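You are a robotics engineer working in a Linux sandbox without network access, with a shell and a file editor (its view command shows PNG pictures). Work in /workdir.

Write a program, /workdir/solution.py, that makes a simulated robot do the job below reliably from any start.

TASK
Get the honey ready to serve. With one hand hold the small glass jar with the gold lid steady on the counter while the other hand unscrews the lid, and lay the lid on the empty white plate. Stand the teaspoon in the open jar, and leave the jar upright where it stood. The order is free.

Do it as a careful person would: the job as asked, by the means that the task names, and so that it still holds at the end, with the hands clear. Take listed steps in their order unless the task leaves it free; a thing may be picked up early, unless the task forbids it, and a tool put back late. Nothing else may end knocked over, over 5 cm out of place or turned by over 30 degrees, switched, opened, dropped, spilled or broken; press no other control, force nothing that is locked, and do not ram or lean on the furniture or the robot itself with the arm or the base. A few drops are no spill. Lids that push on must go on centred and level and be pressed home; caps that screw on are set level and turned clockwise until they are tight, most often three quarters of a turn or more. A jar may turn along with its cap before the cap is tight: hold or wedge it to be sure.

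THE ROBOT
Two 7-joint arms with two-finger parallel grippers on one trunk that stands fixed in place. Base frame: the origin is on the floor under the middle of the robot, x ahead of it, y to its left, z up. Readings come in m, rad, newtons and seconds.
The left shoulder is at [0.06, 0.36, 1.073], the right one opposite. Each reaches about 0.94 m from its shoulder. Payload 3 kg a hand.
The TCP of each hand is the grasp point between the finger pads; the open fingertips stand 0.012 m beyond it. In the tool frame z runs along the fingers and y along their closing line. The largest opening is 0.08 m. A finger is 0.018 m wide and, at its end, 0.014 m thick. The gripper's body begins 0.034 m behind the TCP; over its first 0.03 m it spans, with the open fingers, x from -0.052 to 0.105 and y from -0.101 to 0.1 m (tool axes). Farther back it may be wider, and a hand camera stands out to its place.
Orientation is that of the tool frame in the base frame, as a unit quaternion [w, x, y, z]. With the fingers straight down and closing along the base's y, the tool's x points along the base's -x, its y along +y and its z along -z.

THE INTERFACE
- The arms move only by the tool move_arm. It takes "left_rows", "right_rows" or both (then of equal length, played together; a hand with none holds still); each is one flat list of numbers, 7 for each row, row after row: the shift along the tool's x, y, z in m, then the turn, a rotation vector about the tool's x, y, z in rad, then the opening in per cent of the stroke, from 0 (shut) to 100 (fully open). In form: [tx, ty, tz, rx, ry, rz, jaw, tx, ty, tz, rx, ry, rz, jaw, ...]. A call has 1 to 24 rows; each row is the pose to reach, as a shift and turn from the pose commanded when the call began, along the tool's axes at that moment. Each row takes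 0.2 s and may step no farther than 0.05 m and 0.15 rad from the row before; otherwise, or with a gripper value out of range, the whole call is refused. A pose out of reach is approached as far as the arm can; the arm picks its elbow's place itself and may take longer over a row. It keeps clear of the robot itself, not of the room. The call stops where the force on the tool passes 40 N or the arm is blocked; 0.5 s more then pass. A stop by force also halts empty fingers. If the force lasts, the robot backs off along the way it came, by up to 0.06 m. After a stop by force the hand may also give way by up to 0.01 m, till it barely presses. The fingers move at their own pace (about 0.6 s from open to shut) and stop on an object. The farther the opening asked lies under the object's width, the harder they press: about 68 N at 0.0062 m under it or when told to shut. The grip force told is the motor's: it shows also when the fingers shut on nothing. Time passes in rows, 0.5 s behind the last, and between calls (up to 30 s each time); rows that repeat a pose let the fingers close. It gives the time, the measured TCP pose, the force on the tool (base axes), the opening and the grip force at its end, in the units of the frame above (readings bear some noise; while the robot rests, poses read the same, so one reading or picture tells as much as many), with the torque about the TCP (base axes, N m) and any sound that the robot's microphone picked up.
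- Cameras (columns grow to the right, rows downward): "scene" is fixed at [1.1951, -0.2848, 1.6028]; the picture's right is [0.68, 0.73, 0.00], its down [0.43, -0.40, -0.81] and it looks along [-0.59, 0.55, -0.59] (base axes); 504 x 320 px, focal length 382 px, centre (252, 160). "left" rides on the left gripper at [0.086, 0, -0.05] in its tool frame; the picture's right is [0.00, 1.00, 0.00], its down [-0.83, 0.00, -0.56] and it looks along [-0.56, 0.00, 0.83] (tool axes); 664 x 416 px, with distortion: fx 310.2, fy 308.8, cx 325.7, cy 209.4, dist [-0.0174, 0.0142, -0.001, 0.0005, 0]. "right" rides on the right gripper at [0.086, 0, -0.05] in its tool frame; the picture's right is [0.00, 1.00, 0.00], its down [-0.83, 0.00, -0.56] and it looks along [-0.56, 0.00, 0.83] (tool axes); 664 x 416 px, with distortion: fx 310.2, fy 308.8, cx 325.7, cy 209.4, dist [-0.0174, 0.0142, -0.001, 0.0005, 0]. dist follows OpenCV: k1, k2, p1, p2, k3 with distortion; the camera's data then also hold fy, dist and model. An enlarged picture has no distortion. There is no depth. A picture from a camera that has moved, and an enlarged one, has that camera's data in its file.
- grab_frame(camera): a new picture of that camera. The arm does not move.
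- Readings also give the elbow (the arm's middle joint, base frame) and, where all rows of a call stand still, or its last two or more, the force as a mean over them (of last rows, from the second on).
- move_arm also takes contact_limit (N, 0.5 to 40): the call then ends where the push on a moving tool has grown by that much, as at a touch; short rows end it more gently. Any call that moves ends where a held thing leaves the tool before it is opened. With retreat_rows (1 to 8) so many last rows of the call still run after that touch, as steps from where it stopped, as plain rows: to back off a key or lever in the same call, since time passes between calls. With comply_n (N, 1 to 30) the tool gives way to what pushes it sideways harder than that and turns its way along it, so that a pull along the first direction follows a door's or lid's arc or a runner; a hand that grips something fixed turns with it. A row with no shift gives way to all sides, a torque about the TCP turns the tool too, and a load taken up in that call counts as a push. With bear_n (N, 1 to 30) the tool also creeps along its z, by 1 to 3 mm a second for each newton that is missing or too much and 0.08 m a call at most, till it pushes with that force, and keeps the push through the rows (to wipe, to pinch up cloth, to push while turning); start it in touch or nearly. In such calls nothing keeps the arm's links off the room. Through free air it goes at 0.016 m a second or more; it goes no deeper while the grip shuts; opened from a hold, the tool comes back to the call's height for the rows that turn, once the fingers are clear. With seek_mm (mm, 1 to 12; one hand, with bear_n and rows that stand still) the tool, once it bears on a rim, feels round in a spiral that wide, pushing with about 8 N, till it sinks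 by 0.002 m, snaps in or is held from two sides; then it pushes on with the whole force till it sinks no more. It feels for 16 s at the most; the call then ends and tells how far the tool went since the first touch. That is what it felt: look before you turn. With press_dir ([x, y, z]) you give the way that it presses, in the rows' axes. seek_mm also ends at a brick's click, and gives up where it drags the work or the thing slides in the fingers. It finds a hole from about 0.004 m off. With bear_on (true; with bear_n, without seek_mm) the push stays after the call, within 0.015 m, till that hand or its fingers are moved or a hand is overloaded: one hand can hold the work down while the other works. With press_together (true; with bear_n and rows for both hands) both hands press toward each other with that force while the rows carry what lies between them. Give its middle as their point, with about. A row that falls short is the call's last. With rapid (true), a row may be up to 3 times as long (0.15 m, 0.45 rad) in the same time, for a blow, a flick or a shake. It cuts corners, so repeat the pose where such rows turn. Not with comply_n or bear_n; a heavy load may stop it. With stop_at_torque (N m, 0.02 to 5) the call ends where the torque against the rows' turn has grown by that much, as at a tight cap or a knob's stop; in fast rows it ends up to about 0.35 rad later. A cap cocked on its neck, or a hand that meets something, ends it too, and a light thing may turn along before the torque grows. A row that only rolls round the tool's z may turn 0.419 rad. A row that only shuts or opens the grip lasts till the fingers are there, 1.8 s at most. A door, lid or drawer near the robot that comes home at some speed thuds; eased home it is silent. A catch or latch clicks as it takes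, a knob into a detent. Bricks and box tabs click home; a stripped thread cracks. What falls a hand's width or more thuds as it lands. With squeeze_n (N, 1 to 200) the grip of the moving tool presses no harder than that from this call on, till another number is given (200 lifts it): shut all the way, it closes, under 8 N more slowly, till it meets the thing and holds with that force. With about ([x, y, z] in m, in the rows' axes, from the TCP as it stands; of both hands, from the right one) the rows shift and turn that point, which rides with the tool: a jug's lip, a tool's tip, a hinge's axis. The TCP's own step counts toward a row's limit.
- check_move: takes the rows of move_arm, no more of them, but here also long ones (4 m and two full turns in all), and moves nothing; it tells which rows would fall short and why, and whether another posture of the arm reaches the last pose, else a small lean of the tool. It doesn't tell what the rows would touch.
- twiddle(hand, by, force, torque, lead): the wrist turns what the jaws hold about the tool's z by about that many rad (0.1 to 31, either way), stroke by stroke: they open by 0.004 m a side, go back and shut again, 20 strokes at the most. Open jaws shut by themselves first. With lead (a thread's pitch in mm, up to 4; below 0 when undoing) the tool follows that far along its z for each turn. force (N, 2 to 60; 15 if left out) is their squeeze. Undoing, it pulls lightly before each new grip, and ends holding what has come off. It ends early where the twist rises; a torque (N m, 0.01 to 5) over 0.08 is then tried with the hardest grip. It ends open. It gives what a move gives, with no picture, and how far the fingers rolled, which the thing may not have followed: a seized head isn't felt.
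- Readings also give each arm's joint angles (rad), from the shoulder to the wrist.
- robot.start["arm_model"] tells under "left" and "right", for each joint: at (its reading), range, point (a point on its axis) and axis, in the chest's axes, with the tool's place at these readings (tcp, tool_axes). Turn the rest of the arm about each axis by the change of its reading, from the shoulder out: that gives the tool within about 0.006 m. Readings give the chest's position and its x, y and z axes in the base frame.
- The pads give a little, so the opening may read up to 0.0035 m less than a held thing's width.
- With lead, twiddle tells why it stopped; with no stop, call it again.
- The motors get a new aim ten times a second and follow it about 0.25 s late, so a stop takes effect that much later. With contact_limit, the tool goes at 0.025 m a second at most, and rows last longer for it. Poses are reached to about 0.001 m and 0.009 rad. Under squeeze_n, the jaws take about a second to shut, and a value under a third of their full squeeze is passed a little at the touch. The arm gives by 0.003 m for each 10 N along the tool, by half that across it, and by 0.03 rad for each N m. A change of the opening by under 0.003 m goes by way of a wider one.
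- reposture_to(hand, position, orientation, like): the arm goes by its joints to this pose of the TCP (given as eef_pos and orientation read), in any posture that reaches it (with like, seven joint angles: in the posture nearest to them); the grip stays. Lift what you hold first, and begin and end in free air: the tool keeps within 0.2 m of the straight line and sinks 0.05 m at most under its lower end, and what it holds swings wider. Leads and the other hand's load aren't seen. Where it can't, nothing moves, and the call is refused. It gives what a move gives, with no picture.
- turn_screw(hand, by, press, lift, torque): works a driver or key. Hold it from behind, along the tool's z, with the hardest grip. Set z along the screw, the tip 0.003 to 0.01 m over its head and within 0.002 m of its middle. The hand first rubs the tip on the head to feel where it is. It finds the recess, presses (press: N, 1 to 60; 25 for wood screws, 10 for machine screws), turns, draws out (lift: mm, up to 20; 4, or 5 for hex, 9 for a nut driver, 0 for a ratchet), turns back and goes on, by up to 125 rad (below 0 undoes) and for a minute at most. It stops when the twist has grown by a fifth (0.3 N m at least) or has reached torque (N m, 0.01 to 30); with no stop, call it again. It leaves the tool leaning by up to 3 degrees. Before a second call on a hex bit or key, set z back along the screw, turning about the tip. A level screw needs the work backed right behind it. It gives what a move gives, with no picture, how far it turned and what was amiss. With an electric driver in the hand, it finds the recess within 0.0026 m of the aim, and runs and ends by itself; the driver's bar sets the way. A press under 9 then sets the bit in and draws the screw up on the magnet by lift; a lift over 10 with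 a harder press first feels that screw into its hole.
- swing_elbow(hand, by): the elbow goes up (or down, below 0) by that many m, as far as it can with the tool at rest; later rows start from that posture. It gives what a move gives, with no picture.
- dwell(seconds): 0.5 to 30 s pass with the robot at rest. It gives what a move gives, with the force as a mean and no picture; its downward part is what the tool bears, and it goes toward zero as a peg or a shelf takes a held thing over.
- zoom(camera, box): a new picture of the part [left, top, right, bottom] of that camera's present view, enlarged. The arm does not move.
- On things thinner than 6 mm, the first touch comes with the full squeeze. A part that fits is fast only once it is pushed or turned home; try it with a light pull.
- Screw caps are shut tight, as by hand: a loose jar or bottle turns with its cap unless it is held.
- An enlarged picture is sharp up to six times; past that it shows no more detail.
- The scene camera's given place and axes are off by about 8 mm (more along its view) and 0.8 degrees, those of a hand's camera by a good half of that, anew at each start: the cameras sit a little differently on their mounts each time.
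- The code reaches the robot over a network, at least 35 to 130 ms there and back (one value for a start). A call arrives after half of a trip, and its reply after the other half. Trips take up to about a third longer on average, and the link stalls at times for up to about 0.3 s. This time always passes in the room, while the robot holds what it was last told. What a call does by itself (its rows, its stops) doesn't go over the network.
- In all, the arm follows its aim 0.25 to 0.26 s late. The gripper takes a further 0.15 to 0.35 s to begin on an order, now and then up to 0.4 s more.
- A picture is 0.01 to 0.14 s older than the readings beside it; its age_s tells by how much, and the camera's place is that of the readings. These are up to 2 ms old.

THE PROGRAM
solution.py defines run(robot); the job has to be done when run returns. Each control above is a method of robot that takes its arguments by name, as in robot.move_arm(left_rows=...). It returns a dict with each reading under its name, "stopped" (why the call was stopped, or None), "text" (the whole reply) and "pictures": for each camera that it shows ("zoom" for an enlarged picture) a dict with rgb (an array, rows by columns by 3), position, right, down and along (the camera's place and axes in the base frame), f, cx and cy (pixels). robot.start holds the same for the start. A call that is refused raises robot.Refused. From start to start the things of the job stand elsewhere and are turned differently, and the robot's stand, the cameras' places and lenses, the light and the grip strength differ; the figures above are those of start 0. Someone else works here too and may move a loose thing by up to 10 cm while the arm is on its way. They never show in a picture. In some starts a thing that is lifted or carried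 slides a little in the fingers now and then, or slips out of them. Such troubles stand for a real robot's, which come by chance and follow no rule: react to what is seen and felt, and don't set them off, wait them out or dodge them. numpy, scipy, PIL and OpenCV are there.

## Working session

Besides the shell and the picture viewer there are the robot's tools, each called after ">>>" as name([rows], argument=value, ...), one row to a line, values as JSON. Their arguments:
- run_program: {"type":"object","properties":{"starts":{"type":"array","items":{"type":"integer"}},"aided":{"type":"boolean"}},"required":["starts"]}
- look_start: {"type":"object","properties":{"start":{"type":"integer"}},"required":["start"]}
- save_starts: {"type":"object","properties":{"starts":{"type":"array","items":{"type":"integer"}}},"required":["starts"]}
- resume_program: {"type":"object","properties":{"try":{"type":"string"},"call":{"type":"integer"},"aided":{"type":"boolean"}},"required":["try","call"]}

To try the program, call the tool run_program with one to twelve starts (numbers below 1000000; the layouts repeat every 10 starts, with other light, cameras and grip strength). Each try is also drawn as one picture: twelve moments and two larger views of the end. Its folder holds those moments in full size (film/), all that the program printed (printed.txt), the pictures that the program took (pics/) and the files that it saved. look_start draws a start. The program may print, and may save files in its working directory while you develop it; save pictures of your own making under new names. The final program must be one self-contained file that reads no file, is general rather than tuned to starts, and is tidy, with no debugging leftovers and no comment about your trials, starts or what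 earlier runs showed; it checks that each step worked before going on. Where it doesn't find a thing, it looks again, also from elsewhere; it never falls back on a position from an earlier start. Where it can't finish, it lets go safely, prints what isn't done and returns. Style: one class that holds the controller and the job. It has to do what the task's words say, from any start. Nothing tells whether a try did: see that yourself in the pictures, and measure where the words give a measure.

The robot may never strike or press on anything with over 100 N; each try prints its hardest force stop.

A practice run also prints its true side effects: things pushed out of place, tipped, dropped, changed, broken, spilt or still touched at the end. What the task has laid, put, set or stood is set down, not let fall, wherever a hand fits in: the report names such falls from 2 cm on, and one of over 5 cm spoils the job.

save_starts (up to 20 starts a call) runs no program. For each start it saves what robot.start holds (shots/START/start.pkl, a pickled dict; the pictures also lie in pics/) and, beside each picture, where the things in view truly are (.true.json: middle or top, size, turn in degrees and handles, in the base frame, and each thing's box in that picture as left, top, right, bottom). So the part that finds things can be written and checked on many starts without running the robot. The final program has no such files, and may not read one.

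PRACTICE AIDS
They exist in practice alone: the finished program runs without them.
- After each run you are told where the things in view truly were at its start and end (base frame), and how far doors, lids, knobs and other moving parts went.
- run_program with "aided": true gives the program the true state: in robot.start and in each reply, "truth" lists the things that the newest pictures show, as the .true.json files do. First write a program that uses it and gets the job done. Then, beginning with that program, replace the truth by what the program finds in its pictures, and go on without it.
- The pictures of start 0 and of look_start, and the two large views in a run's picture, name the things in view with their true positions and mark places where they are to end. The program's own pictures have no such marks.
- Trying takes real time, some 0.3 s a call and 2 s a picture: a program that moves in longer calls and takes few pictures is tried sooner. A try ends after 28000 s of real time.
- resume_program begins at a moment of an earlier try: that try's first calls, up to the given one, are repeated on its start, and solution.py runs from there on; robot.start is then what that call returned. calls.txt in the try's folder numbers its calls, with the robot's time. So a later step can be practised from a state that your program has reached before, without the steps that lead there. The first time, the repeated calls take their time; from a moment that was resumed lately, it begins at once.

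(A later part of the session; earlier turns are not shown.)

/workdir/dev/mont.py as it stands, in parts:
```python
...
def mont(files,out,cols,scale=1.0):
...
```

```bash
cd /workdir && ls && ls src dev runs && cat src/00_head.py src/10_kin.py
```

```text
dev
pics
runs
shots
solution.py
src
start0
dev:
__pycache__
build.sh
kin.py
m.png
m_left.png
m_right.png
m_scene.png
main.py
mont.py
overlay.py
proto.py
study1.py
util.py

runs:
002_start0
003_start0
004_start3
005_start3
006_start3
007_start3
008_start3
009_start4
010_start0
010_start1
011_start0
011_start1
011_start2
011_start3
011_start4
011_start5
011_start6
011_start7
011_start8
011_start9

src:
00_head.py
10_kin.py
20_motion.py
"""Open the honey jar, lay its lid on the plate and stand the teaspoon in the jar."""
import itertools

import cv2
import numpy as np
from scipy.optimize import least_squares
from scipy.spatial.transform import Rotation

HANDS = ("left", "right")
SIDE = {"left": 1, "right": -1}
OTHER = {"left": "right", "right": "left"}
UP = np.array([0.0, 0.0, 1.0])

# Sizes of the things, in m.
JAR_RADIUS, JAR_HEIGHT, JAR_FLOOR, MOUTH_RADIUS = 0.035, 0.096, 0.004, 0.027
LID_RADIUS, LID_HEIGHT, LID_TOP = 0.030, 0.014, 0.099
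PLATE_RADIUS, PLATE_HEIGHT, PLATE_WELL = 0.099, 0.020, 0.006
SPOON_LENGTH, SPOON_HEIGHT = 0.140, 0.014

# The gripper as balls in the tool frame: x, y, z, radius.
HAND_BALLS = np.array(
    [(0, y, z, 0.025) for y in (-0.078, -0.04, 0, 0.04, 0.078) for z in (-0.06, -0.085)]
    + [(-0.034, 0, -0.055, 0.019), (0.093, 0, -0.067, 0.021), (0.05, 0, -0.09, 0.02),
       (0, -0.058, -0.122, 0.032), (0, 0.09, -0.1, 0.015)])
OPENING = 0.08
FINGER_TIP, FINGER_HALF_WIDTH, FINGER_THICKNESS = 0.012, 0.009, 0.014
CAMERA_AT, CAMERA_DIP = np.array([0.086, 0.0, -0.05]), 34.0


class Setback(Exception):
    """A step did not work out; it may be tried again after a new look."""


class HoneyJob:
    """Controller, perception and job of the two-armed robot."""

    def __init__(self, robot):
        self.robot = robot
        self.state = dict(robot.start)
        self.rng = np.random.default_rng(0)
        self.chains = {hand: self.read_chain(hand) for hand in HANDS}
        self.jaw = {hand: OPENING for hand in HANDS}
        self.load = {hand: np.zeros((0, 4)) for hand in HANDS}
        self.counter = 0.925
        self.things = {}

    # ------------------------------------------------------------ geometry

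    @staticmethod
    def heading(azimuth):
        """Level unit vector at that many degrees from the base's x."""
        return np.array([np.cos(np.radians(azimuth)), np.sin(np.radians(azimuth)), 0.0])

    @staticmethod
    def turn(axis, degrees):
        return Rotation.from_rotvec(np.radians(degrees) * np.asarray(axis, float)).as_matrix()

    @classmethod
    def aim(cls, azimuth, pitch, camera_up=True):
        """Tool axes with the fingers along azimuth, pitched down, and closing level."""
        ahead, pitch = cls.heading(azimuth), np.radians(pitch)
        z = np.cos(pitch) * ahead - np.sin(pitch) * UP
        x = (np.sin(pitch) * ahead + np.cos(pitch) * UP) * (1 if camera_up else -1)
        return np.column_stack([x, np.cross(z, x), z])

    def spot(self, xy, height=0.0):
        """The point that high over the counter."""
        return np.array([xy[0], xy[1], self.counter + height])

    # ---------------------------------------------------------- kinematics

    def read_chain(self, hand):
        model = self.robot.start["arm_model"][hand]
        chest = np.array(self.robot.start["chest position"])
        chest_axes = np.array(self.robot.start["chest axes"])
        axes = np.array(model["axis"]) @ chest_axes
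        axes /= np.linalg.norm(axes, axis=1, keepdims=True)
        low, high = np.array(model["range"]).T
        tool = Rotation.from_matrix((np.array(model["tool_axes"]) @ chest_axes).T).as_matrix()
        return {"at": np.array(model["at"]), "low": low, "high": high, "axes": axes, "tool": tool,
                "points": chest + np.array(model["point"]) @ chest_axes,
                "tcp": chest + np.array(model["tcp"]) @ chest_axes,
                "skew": np.cross(np.eye(3)[None], axes[:, None, :])}

    def forward(self, hand, joints):
        """TCP places, tool axes, joint points and joint axes for rows of joint angles."""
        chain = self.chains[hand]
        change = np.atleast_2d(joints) - chain["at"]
        count = len(change)
        spin, shift = np.broadcast_to(np.eye(3), (count, 3, 3)), np.zeros((count, 3))
        points, axes = np.empty((count, 7, 3)), np.empty((count, 7, 3))
        for j, (point, axis, skew) in enumerate(zip(chain["points"], chain["axes"], chain["skew"])):
            points[:, j], axes[:, j] = spin @ point + shift, spin @ axis
            angle = change[:, j, None, None]
            spin = spin @ (np.eye(3) + np.sin(angle) * skew + (1 - np.cos(angle)) * (skew @ skew))
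            shift = points[:, j] - spin @ point
        return spin @ chain["tcp"] + shift, spin @ chain["tool"], points, axes

    def inverse(self, hand, place, tool, joints, steps):
        """Joint angles near the given ones for these poses, and which of them arrive."""
        chain = self.chains[hand]
        for step in range(steps + 1):
            tcp, now, points, axes = self.forward(hand, joints)
            twist = Rotation.from_matrix(tool @ now.transpose(0, 2, 1)).as_rotvec()
            error = np.hstack([place - tcp, 0.25 * twist])
            if step == steps:
                return joints, np.linalg.norm(error, axis=1) < 0.0015
            jacobian = np.concatenate([np.cross(axes, tcp[:, None] - points), 0.25 * axes], axis=2)
            normal = jacobian.transpose(0, 2, 1) @ jacobian + 2e-4 * np.eye(6)
            change = (jacobian @ np.linalg.solve(normal, error[..., None]))[..., 0]
            change *= np.minimum(1, 0.4 / (np.abs(change).max(axis=1, keepdims=True) + 1e-9))
            joints = np.clip(joints + change, chain["low"] + 0.03, chain["high"] - 0.03)

    def balls(self, hand, joints, jaw=None):
        """Balls round the arm, and round the hand with its load: (centres, radii) of each."""
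        tcp, tool, points, axes = self.forward(hand, joints)
        shoulder, elbow, wrist = points[:, 1], points[:, 3], points[:, 5]
        hinge, inward, fingers = axes[:, 3], -SIDE[hand] * axes[:, 5], tool[:, :, 2]
        back = axes[:, 4] * np.sign(np.sum(axes[:, 4] * (elbow - wrist), axis=1))[:, None]
        arm = [((shoulder + elbow) / 2, 0.07), (elbow + 0.06 * hinge, 0.06), (elbow - 0.06 * hinge, 0.06),
               (wrist + 0.28 * back, 0.06), (wrist + 0.21 * back + 0.02 * inward, 0.06),
               (wrist + 0.14 * back + 0.07 * inward, 0.042), (wrist + 0.07 * back + 0.085 * inward, 0.042),
               (wrist + 0.08 * inward, 0.054), (wrist + 0.03 * inward, 0.056), (wrist - 0.008 * inward, 0.052),
               (tcp - 0.25 * fingers, 0.047), (tcp - 0.2 * fingers, 0.046), (tcp - 0.145 * fingers, 0.046)]
        half = (self.jaw[hand] if jaw is None else jaw) / 2
        local = np.vstack([HAND_BALLS, self.load[hand]]
                          + [[(0, side * (half + 0.007), 0, 0.011), (0, side * (half + 0.012), -0.022, 0.012)]
                             for side in (-1, 1)])
        return ((np.stack([centre for centre, _ in arm], axis=1), np.array([radius for _, radius in arm])),
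                (tcp[:, None] + local[:, :3] @ tool.transpose(0, 2, 1), local[:, 3]))

    def whole_arm(self, hand, joints=None):
        """Centres and radii of all balls of an arm in one posture."""
        arm, grip = self.balls(hand, self.joints(hand) if joints is None else joints)
        return np.vstack([arm[0][0], grip[0][0]]), np.concatenate([arm[1], grip[1]])

    @staticmethod
    def gap_to_posts(centres, radii, posts):
        """Least gap of each set of balls to upright cylinders (x, y, radius, top)."""
        if len(posts) == 0:
            return np.ones(len(centres))
        posts = np.array(posts)
        out = np.linalg.norm(centres[:, :, None, :2] - posts[:, :2], axis=3) - posts[:, 2]
        over = centres[:, :, None, 2] - posts[:, 3]
        return (np.hypot(np.maximum(out, 0), np.maximum(over, 0)) - radii[:, None]).min(axis=(1, 2))

    def clearance(self, hand, joints, touching=(), jaw=None, other=None):
        """Least gaps of the arm's links and of the hand to everything that is known.

        The hand may touch what `touching` names. `other` is the other arm's
        posture if not its present one, or False if it will be out of the way.
        """
        gaps = []
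        for (centres, radii), skip in zip(self.balls(hand, joints, jaw), ((), touching)):
            posts = [post for name, thing in self.things.items() if name not in skip for post in thing]
            gap = self.gap_to_posts(centres, radii, posts)
            if "counter" not in skip:
                gap = np.minimum(gap, (centres[..., 2] - radii).min(axis=1) - self.counter)
            if other is not False:
                far, far_radii = self.whole_arm(OTHER[hand], other)
                square = (centres ** 2).sum(axis=2)[..., None] + (far ** 2).sum(axis=1) - 2 * centres @ far.T
                gap = np.minimum(gap, (np.sqrt(np.abs(square)) - radii[:, None] - far_radii).min(axis=(1, 2)))
            gaps.append(gap)
        return gaps

    def comfort(self, hand, joints, **setting):
        """1 for a posture with room all round, below 0 for one that must not be taken."""
        chain = self.chains[hand]
        arm_gap, hand_gap = self.clearance(hand, joints, **setting)
        to_limit = np.minimum(joints - chain["low"], chain["high"] - joints).min(axis=1)
        return np.minimum.reduce([(arm_gap - 0.015) / 0.03, (hand_gap - 0.003) / 0.015, (to_limit - 0.08) / 0.2,
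                                  (joints[:, 3] - 0.55) / 0.35, np.ones(len(joints))])

    def rate(self, hand, paths, start=None, seeds=14, **setting):
        """Follow each path (equally many poses) with the arm, from its best posture or from `start`.

        Gives each path's least comfort and its joint angles at every pose.
        """
        chain = self.chains[hand]
        places = np.array([[place for place, _ in path] for path in paths])
        tools = np.array([[tool for _, tool in path] for path in paths])
        if start is None:
            spread = self.rng.uniform(-1, 1, (seeds, 7)) * [0.9, 0.4, 1.1, 0.5, 2.6, 0.9, 2.6]
            start = np.vstack([self.joints(hand), np.array([0.3, 0.2, 0, 1.8, 0, 1.2, -0.7]) + spread])
        start = np.clip(np.atleast_2d(start), chain["low"], chain["high"])
        which, joints = np.repeat(np.arange(len(paths)), len(start)), np.tile(start, (len(paths), 1))
        least, trail = np.ones(len(which)), np.zeros((len(which), 0, 7))
        for k in range(places.shape[1]):
            if len(which):
                after, arrived = self.inverse(hand, places[which, k], tools[which, k], joints, 12 if k else 36)
                least = np.minimum(least, self.comfort(hand, after, **setting))
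                keep = arrived & (least > 0) & ((k == 0) | (np.abs(after - joints).max(axis=1) < 1.0))
                trail = np.concatenate([trail, after[:, None]], axis=1)[keep]
                which, joints, least = which[keep], after[keep], least[keep]
        scores, postures = np.full(len(paths), -1.0), np.zeros((len(paths), places.shape[1], 7))
        if len(which):
            elbow_high = self.forward(hand, trail[:, 0])[2][:, 3, 2] - chain["points"][1, 2]
            liking = (least + 0.5 * elbow_high - 0.1 * trail[:, 0, 2] ** 2
                      - 0.015 * np.abs(trail[:, -1] - self.joints(hand)).sum(axis=1))
            for n in np.argsort(liking):
                scores[which[n]], postures[which[n]] = least[n], trail[n]
        return scores, postures

    def choose(self, hand, paths, merit=0.0, **setting):
        """Index and joint angles of the best path, or None."""
        scores, postures = self.rate(hand, paths, **setting)
        if scores.max() <= 0:
            return None
        best = int(np.argmax(np.where(scores > 0, scores + merit, -np.inf)))
        return best, postures[best]
```

```bash
cd /workdir && cat src/20_motion.py solution.py dev/build.sh dev/mont.py dev/util.py
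```

```text
    # -------------------------------------------------------------- motion

    def call(self, control, **arguments):
        reply = getattr(self.robot, control)(**arguments)
        self.state.update(reply)
        return reply

    def joints(self, hand):
        return np.array(self.state[hand + "_joint angles"])

    def pose(self, hand):
        w, x, y, z = self.state[hand + "_orientation"]
        return np.array(self.state[hand + "_eef_pos"]), Rotation.from_quat([x, y, z, w]).as_matrix()

    def width(self, hand):
        return self.state[hand + "_gripper_width"]

    @staticmethod
    def between(first, last, step=0.04, turn=0.12):
        """Evenly spaced poses after the first up to the last."""
        twist = Rotation.from_matrix(first[1].T @ last[1]).as_rotvec()
        count = int(max(1, np.ceil(np.linalg.norm(last[0] - first[0]) / step), np.ceil(np.linalg.norm(twist) / turn)))
        return [(first[0] + part * (last[0] - first[0]), first[1] @ Rotation.from_rotvec(part * twist).as_matrix())
                for part in np.arange(1, count + 1) / count]

    def play(self, hand, poses, **options):
        """Run through closely spaced poses; gives why the robot stopped early, or None."""
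        place, tool = self.pose(hand)
        for first in range(0, len(poses), 24):
            batch = poses[first:first + 24]
            rows = [float(value) for to, axes in batch
                    for value in (*(tool.T @ (to - place)), *Rotation.from_matrix(tool.T @ axes).as_rotvec(),
                                  100 * self.jaw[hand] / OPENING)]
            stopped = self.call("move_arm", **{hand + "_rows": rows}, **options)["stopped"]
            if stopped:
                return stopped
            place, tool = batch[-1]
        return None

    def move(self, hand, place, tool=None, step=0.03, turn=0.12, **options):
        """Straight line to a pose; gives why the robot stopped early, or None."""
        now = self.pose(hand)
        poses = self.between(now, (place, now[1] if tool is None else tool), step, turn)
        return self.play(hand, poses + poses[-1:], **options)

    def shift(self, hand, by, **options):
        return self.move(hand, self.pose(hand)[0] + by, **options)

    def set_jaw(self, hand, opening, squeeze=200):
        """Open or shut the fingers in place; gives the width they end at."""
        self.jaw[hand] = opening
        self.play(hand, [self.pose(hand)] * 4, squeeze_n=squeeze)
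        return self.width(hand)

    def route(self, hand, goal, boldness):
        """Postures that lead to the goal with room to spare, or None."""
        chain, start = self.chains[hand], self.joints(hand)
        vias = start + self.rng.uniform(0.1, 0.9, (160, 2, 1)).cumsum(axis=1) / 1.5 * (goal - start)
        vias += self.rng.normal(0, boldness, (160, 1, 7)) * self.rng.uniform(0.2, 1, (160, 1, 1))
        vias[:, :, 1] -= self.rng.uniform(0, 0.6, (160, 1))
        vias[0] = [start + (goal - start) / 3, goal - (goal - start) / 3]
        vias = np.clip(vias, chain["low"] + 0.06, chain["high"] - 0.06)
        corners = np.concatenate([np.tile(start, (160, 1, 1)), vias, np.tile(goal, (160, 1, 1))], axis=1)
        legs = np.diff(corners, axis=1)
        samples = corners[:, :-1, None] + np.linspace(0.1, 1, 10)[:, None] * legs[:, :, None]
        from_ends = [np.abs(samples - end).max(axis=3).reshape(160, -1) for end in (start, goal)]
        at_ends = np.minimum(*self.clearance(hand, np.array([start, goal])))
        wanted = np.minimum.reduce([gap - 0.004 + 0.04 * far for gap, far in zip(at_ends, from_ends)]).clip(None, 0.05)
        lengths = np.linalg.norm(legs * [1.5, 1.5, 1.2, 1.2, 0.8, 0.8, 0.4], axis=2).sum(axis=1)
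        for group in np.split(np.argsort(lengths), [1, 20, 60]):
            gaps = np.minimum(*self.clearance(hand, samples[group].reshape(-1, 7))).reshape(len(group), -1)
            for n in group[(gaps >= wanted[group]).all(axis=1)]:
                return corners[n, [0, 3]] if n == 0 else corners[n]
        return None

    def travel(self, hand, goal):
        """Go through free air to a posture, by the joints."""
        for boldness in (0.2, 0.4, 0.4, 0.7, 0.7, 1.0):
            corners = self.route(hand, goal, boldness)
            if corners is None:
                continue
            try:
                for first, last in zip(corners, corners[1:]):
                    count = int(np.ceil(np.abs((last - first) * [1, 1, 1, 1, 0.7, 0.7, 0.4]).max() / 0.7 + 1e-6))
                    for joints in np.linspace(first, last, count + 1)[1:]:
                        self.reposture(hand, joints)
                return
            except self.robot.Refused:
                continue
        raise Setback(f"no free way for the {hand} arm")

    def reposture(self, hand, joints):
        place, tool, _, _ = self.forward(hand, joints)
        x, y, z, w = Rotation.from_matrix(tool[0]).as_quat().tolist()
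        reply = self.call("reposture_to", hand=hand, position=place[0].tolist(), orientation=[w, x, y, z],
                          like=joints.tolist())
        if reply["stopped"]:
            raise Setback(f"the {hand} arm was stopped on its way: {reply['stopped']}")

    def go_to_best(self, hand, poses, merit=0.0):
        """Travel to the best of several poses in free air; gives its index."""
        choice = self.choose(hand, [[pose] for pose in poses], merit)
        if choice is None:
            raise Setback(f"the {hand} arm reaches none of the wanted poses")
        self.travel(hand, choice[1][0])
        return choice[0]

    def park(self, hand):
        """Take an arm up and out of the other's way."""
        place = self.spot((0.42, 0.42 * SIDE[hand]), 0.34)
        if np.linalg.norm(self.pose(hand)[0] - place) > 0.02:
            self.go_to_best(hand, [(place, self.aim(0, 90, camera_up=False))])
import sys,pickle,time; sys.path.insert(0,'/workdir/dev')
from main import *
def run(robot):
    j=HoneyJob(robot); shots=[]
    def snap(cam,pic=None):
        pic=pic or j.call('grab_frame',camera=cam)['pictures'][cam]
        shots.append((cam,pic,{k:v for k,v in j.state.items() if k.startswith(('left','right'))}))
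    for c in ('left','right','scene'): snap(c,robot.start['pictures'][c])
    j.things={'all':[(0.8,0,0.6,1.05)]}
    for h in HANDS:
        s=SIDE[h]
        j.park(OTHER[h])
        for xy,az,pitch,up in (((0.62,0.36),-70,90,False),((0.55,0.27),80,56,True),((0.78,0.14),10,56,True),((0.52,0.07),10,56,True)):
            t=time.time()
            j.go_to_best(h,[(j.spot((xy[0],xy[1]*s),0.31),j.aim(az*s,pitch,up))])
            j.call('dwell',seconds=0.5)
            print(h,j.state[h+'_eef_pos'],j.joints(h),round(time.time()-t,1))
            snap(h)
    snap('scene')
    pickle.dump((shots,{k:v for k,v in robot.start.items()}),open('survey.pkl','wb'))
#!/bin/bash
cd /workdir; cat src/*.py > dev/main.py
import sys,cv2,numpy as np
def mont(files,out,cols,scale=1.0):
    ims=[cv2.imread(f) if isinstance(f,str) else f for f in files]
    h=max(i.shape[0] for i in ims); w=max(i.shape[1] for i in ims)
    rows=(len(ims)+cols-1)//cols
    M=np.zeros((rows*h,cols*w,3),np.uint8)
    for k,i in enumerate(ims):
        M[k//cols*h:k//cols*h+i.shape[0],k%cols*w:k%cols*w+i.shape[1]]=i
    if scale!=1: M=cv2.resize(M,None,fx=scale,fy=scale,interpolation=cv2.INTER_AREA)
    cv2.imwrite(out,M)
if __name__=='__main__':
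    mont(sys.argv[4:],sys.argv[1],int(sys.argv[2]),float(sys.argv[3]))
import numpy as np, re
from scipy.spatial.transform import Rotation as Rot
def pose(r,h):
    q=r[h+'_orientation']
    return np.array(r[h+'_eef_pos']), Rot.from_quat([q[1],q[2],q[3],q[0]])
def rel(r,h,p,R,jaw=100):
    p0,R0=pose(r,h)
    return [float(v) for v in (*R0.inv().apply(np.array(p)-p0),*(R0.inv()*R).as_rotvec(),jaw)]
def rows_to(r,h,p,R,jaw=100,step=0.04,turn=0.13):
    a=np.array(rel(r,h,p,R,jaw)); d=a[:3]; w=a[3:6]
    n=int(max(1,np.ceil(np.linalg.norm(d)/step),np.ceil(np.linalg.norm(w)/turn)))
    return [float(v) for k in range(1,n+1) for v in (*(d*k/n),*(w*k/n),jaw)]
def frame(z,xh):
    z=np.array(z,float);z/=np.linalg.norm(z)
    x=np.array(xh,float);x-=z*(x@z);x/=np.linalg.norm(x)
    return Rot.from_matrix(np.c_[x,np.cross(z,x),z])
def aim(az,pitch,cam_up=True):
    az,pitch=np.radians([az,pitch])
    z=np.array([np.cos(az)*np.cos(pitch),np.sin(az)*np.cos(pitch),-np.sin(pitch)])
    x=np.array([np.cos(az)*np.sin(pitch),np.sin(az)*np.sin(pitch),np.cos(pitch)])
    return frame(z,x if cam_up else -x)
def quat(R):
    q=R.as_quat(); return [float(q[3]),float(q[0]),float(q[1]),float(q[2])]
```

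```bash
cd /workdir && cat dev/proto.py && ls runs/011_start0 runs/011_start0/pics && cat runs/011_start0/printed.txt && python3 -c "
import json;print(json.dumps(json.load(open('shots/0/pics/000_scene.true.json')),indent=0)[:2500])" ; ls shots/0 shots/0/pics
```

```text
import sys; sys.path.insert(0,'/workdir/dev')
from util import *; from kin import *
np.set_printoptions(precision=4,suppress=True,linewidth=200)
UP=np.array([0,0,1.0])
class P:
    def __init__(s,robot):
        s.rb=robot; s.r=dict(robot.start); s.arm={h:Arm(robot.start,h) for h in('left','right')} if 'arm_model' in robot.start else None
        s.jaw={'left':100,'right':100}
    def call(s,name,**k):
        r=getattr(s.rb,name)(**k); s.r.update(r)
        ex=[l for l in r['text'].split('\n') if not l.startswith(('left','right','chest','t:','taken'))and 'times;' not in l]
        if ex: print('   >>',name,ex)
        return r
    def go(s,h,p=None,R=None,jaw=None,step=0.04,turn=0.13,hold=1,**k):
        p0,R0=pose(s.r,h)
        if jaw is not None: s.jaw[h]=jaw
        rows=rows_to(s.r,h,p0 if p is None else p,R0 if R is None else R,s.jaw[h],step,turn)
        rows+=rows[-7:]*hold
        return s.call('move_arm',**{h+'_rows':rows},**k)
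    def post(s,h,p,R,q=None):
        k={} if q is None else {'like':[float(v) for v in q]}
        return s.call('reposture_to',hand=h,position=[float(v) for v in p],orientation=quat(R),**k)
    def st(s,tag,h):
        r=s.r; C,rr=s.arm[h].spheres(r[h+'_joint angles'])
        print(tag,h,'p',r[h+'_eef_pos'],'F',r[h+'_ft_force'],'T',r[h+'_torque'],'w',r[h+'_gripper_width'],r[h+'_gripper_force'],'q',r[h+'_joint angles'],'clr %.3f'%(C[0,:,2]-rr-0.925).min())
    def truth(s,names=('lid','honey jar','teaspoon','side plate'),show=True):
        T={}
        for o in s.r['truth']['things'] if isinstance(s.r['truth'],dict) else s.r['truth']:
            if 'centre' in o: T[o['name']]=o
        if show: print('   truth',{n:(T[n]['centre'],T[n]['yaw'],T[n]['tilt']) for n in names if n in T})
        return T
    def zoomat(s,cam,X,size):
        p=s.call('grab_frame',camera=cam)['pictures'][cam] if cam!='scene' else s.rb.start['pictures']['scene']
        d=np.array(X)-p['position']; z=d@p['along']
        u=np.array([p['cx']+p['f']*(d@p['right'])/z, p['cy']+p['f']*(d@p['down'])/z])
        w=size*p['f']/np.linalg.norm(d)/2; H,W=p['rgb'].shape[:2]
        b=[max(0,u[0]-w),max(0,u[1]-w*H/W),min(W,u[0]+w),min(H,u[1]+w*H/W)]
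        return s.call('zoom',camera=cam,box=[float(v) for v in b])
runs/011_start0:
calls.txt
film
film.png
pics
printed.txt
solution.py
survey.pkl

runs/011_start0/pics:
000_left.json
000_left.png
000_right.json
000_right.png
000_scene.json
000_scene.png
005_left.json
005_left.png
008_left.json
008_left.png
012_left.json
012_left.png
017_left.json
017_left.png
023_right.json
023_right.png
026_right.json
026_right.png
030_right.json
030_right.png
035_right.json
035_right.png
036_scene.json
036_scene.png
left [0.62, 0.3603, 1.2351] [ 0.061  0.002 -0.065  1.644  0.005  1.496 -1.222] 3.0
left [0.55, 0.2698, 1.2349] [ 0.241 -0.159  0.154  1.885 -0.55   1.553 -1.307] 1.9
left [0.7798, 0.1404, 1.2351] [ 0.195  0.344  0.192  1.375 -0.438  0.944 -2.435] 3.5
left [0.5204, 0.07, 1.2351] [ 0.459 -0.29   0.192  2.112 -0.461  0.948 -2.112] 3.3
right [0.6195, -0.3604, 1.2355] [-0.019  0.002  0.017  1.642 -0.002  1.499 -1.223] 3.2
right [0.5498, -0.2704, 1.2349] [ 0.356 -0.155  0.049  1.881 -0.569  1.566 -1.293] 2.1
right [0.7795, -0.1402, 1.2349] [ 0.281  0.339  0.084  1.381 -0.393  0.934 -2.459] 3.3
right [0.5207, -0.0705, 1.2348] [ 0.421 -0.291  0.222  2.114 -0.45   0.941 -2.119] 3.2
{
"time_s": 0.0,
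"things": [
{
"name": "honey jar",
"centre": [
0.588,
0.189,
0.973
],
"size": [
0.07,
0.07,
0.096
],
"yaw": 48.0,
"tilt": 0,
"foot_top_z": [
0.925,
1.021
],
"box": [
211,
171,
240,
203
]
},
{
"name": "side plate",
"centre": [
0.951,
0.407,
0.935
],
"size": [
0.2,
0.197,
0.02
],
"yaw": -27.0,
"tilt": 0,
"foot_top_z": [
0.925,
0.945
],
"box": [
353,
191,
443,
253
]
},
{
"name": "teaspoon",
"centre": [
0.651,
0.026,
0.932
],
"size": [
0.14,
0.029,
0.014
],
"yaw": 31.0,
"tilt": 0,
"foot_top_z": [
0.925,
0.939
],
"handles": [
[
0.634,
0.016,
0.932
]
],
"box": [
162,
233,
218,
247
]
},
{
"name": "honey jar",
"top": [
0.588,
0.189,
0.929
],
"size": [
0.048,
0.048
],
"yaw": 48.0
},
{
"name": "lid",
"centre": [
0.588,
0.189,
1.017
],
"size": [
0.06,
0.059,
0.014
],
"yaw": 48.0,
"tilt": 0,
"foot_top_z": [
1.01,
1.024
],
"box": [
213,
158,
236,
176
]
}
]
}
shots/0:
pics
start.pkl

shots/0/pics:
000_left.json
000_left.png
000_left.true.json
000_right.json
000_right.png
000_right.true.json
000_scene.json
000_scene.png
000_scene.true.json
```

```bash
cd /workdir && cat > dev/showsurvey.py <<'E'
import sys,pickle,cv2; sys.path.insert(0,'/workdir/dev')
from mont import mont
k=sys.argv[1]
shots,start=pickle.load(open(f'runs/011_start{k}/survey.pkl','rb'))
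mont([s[1]['rgb'][...,::-1].copy() for s in shots],'dev/m.png',3,0.9)
print([s[0] for s in shots], shots[0][1].keys())
E
python3 dev/showsurvey.py 0
```

```text
['left', 'right', 'scene', 'left', 'left', 'left', 'left', 'right', 'right', 'right', 'right', 'scene'] dict_keys(['position', 'right', 'down', 'along', 'f', 'cx', 'cy', 'fy', 'dist', 'model', 'age_s', 'rgb'])
```

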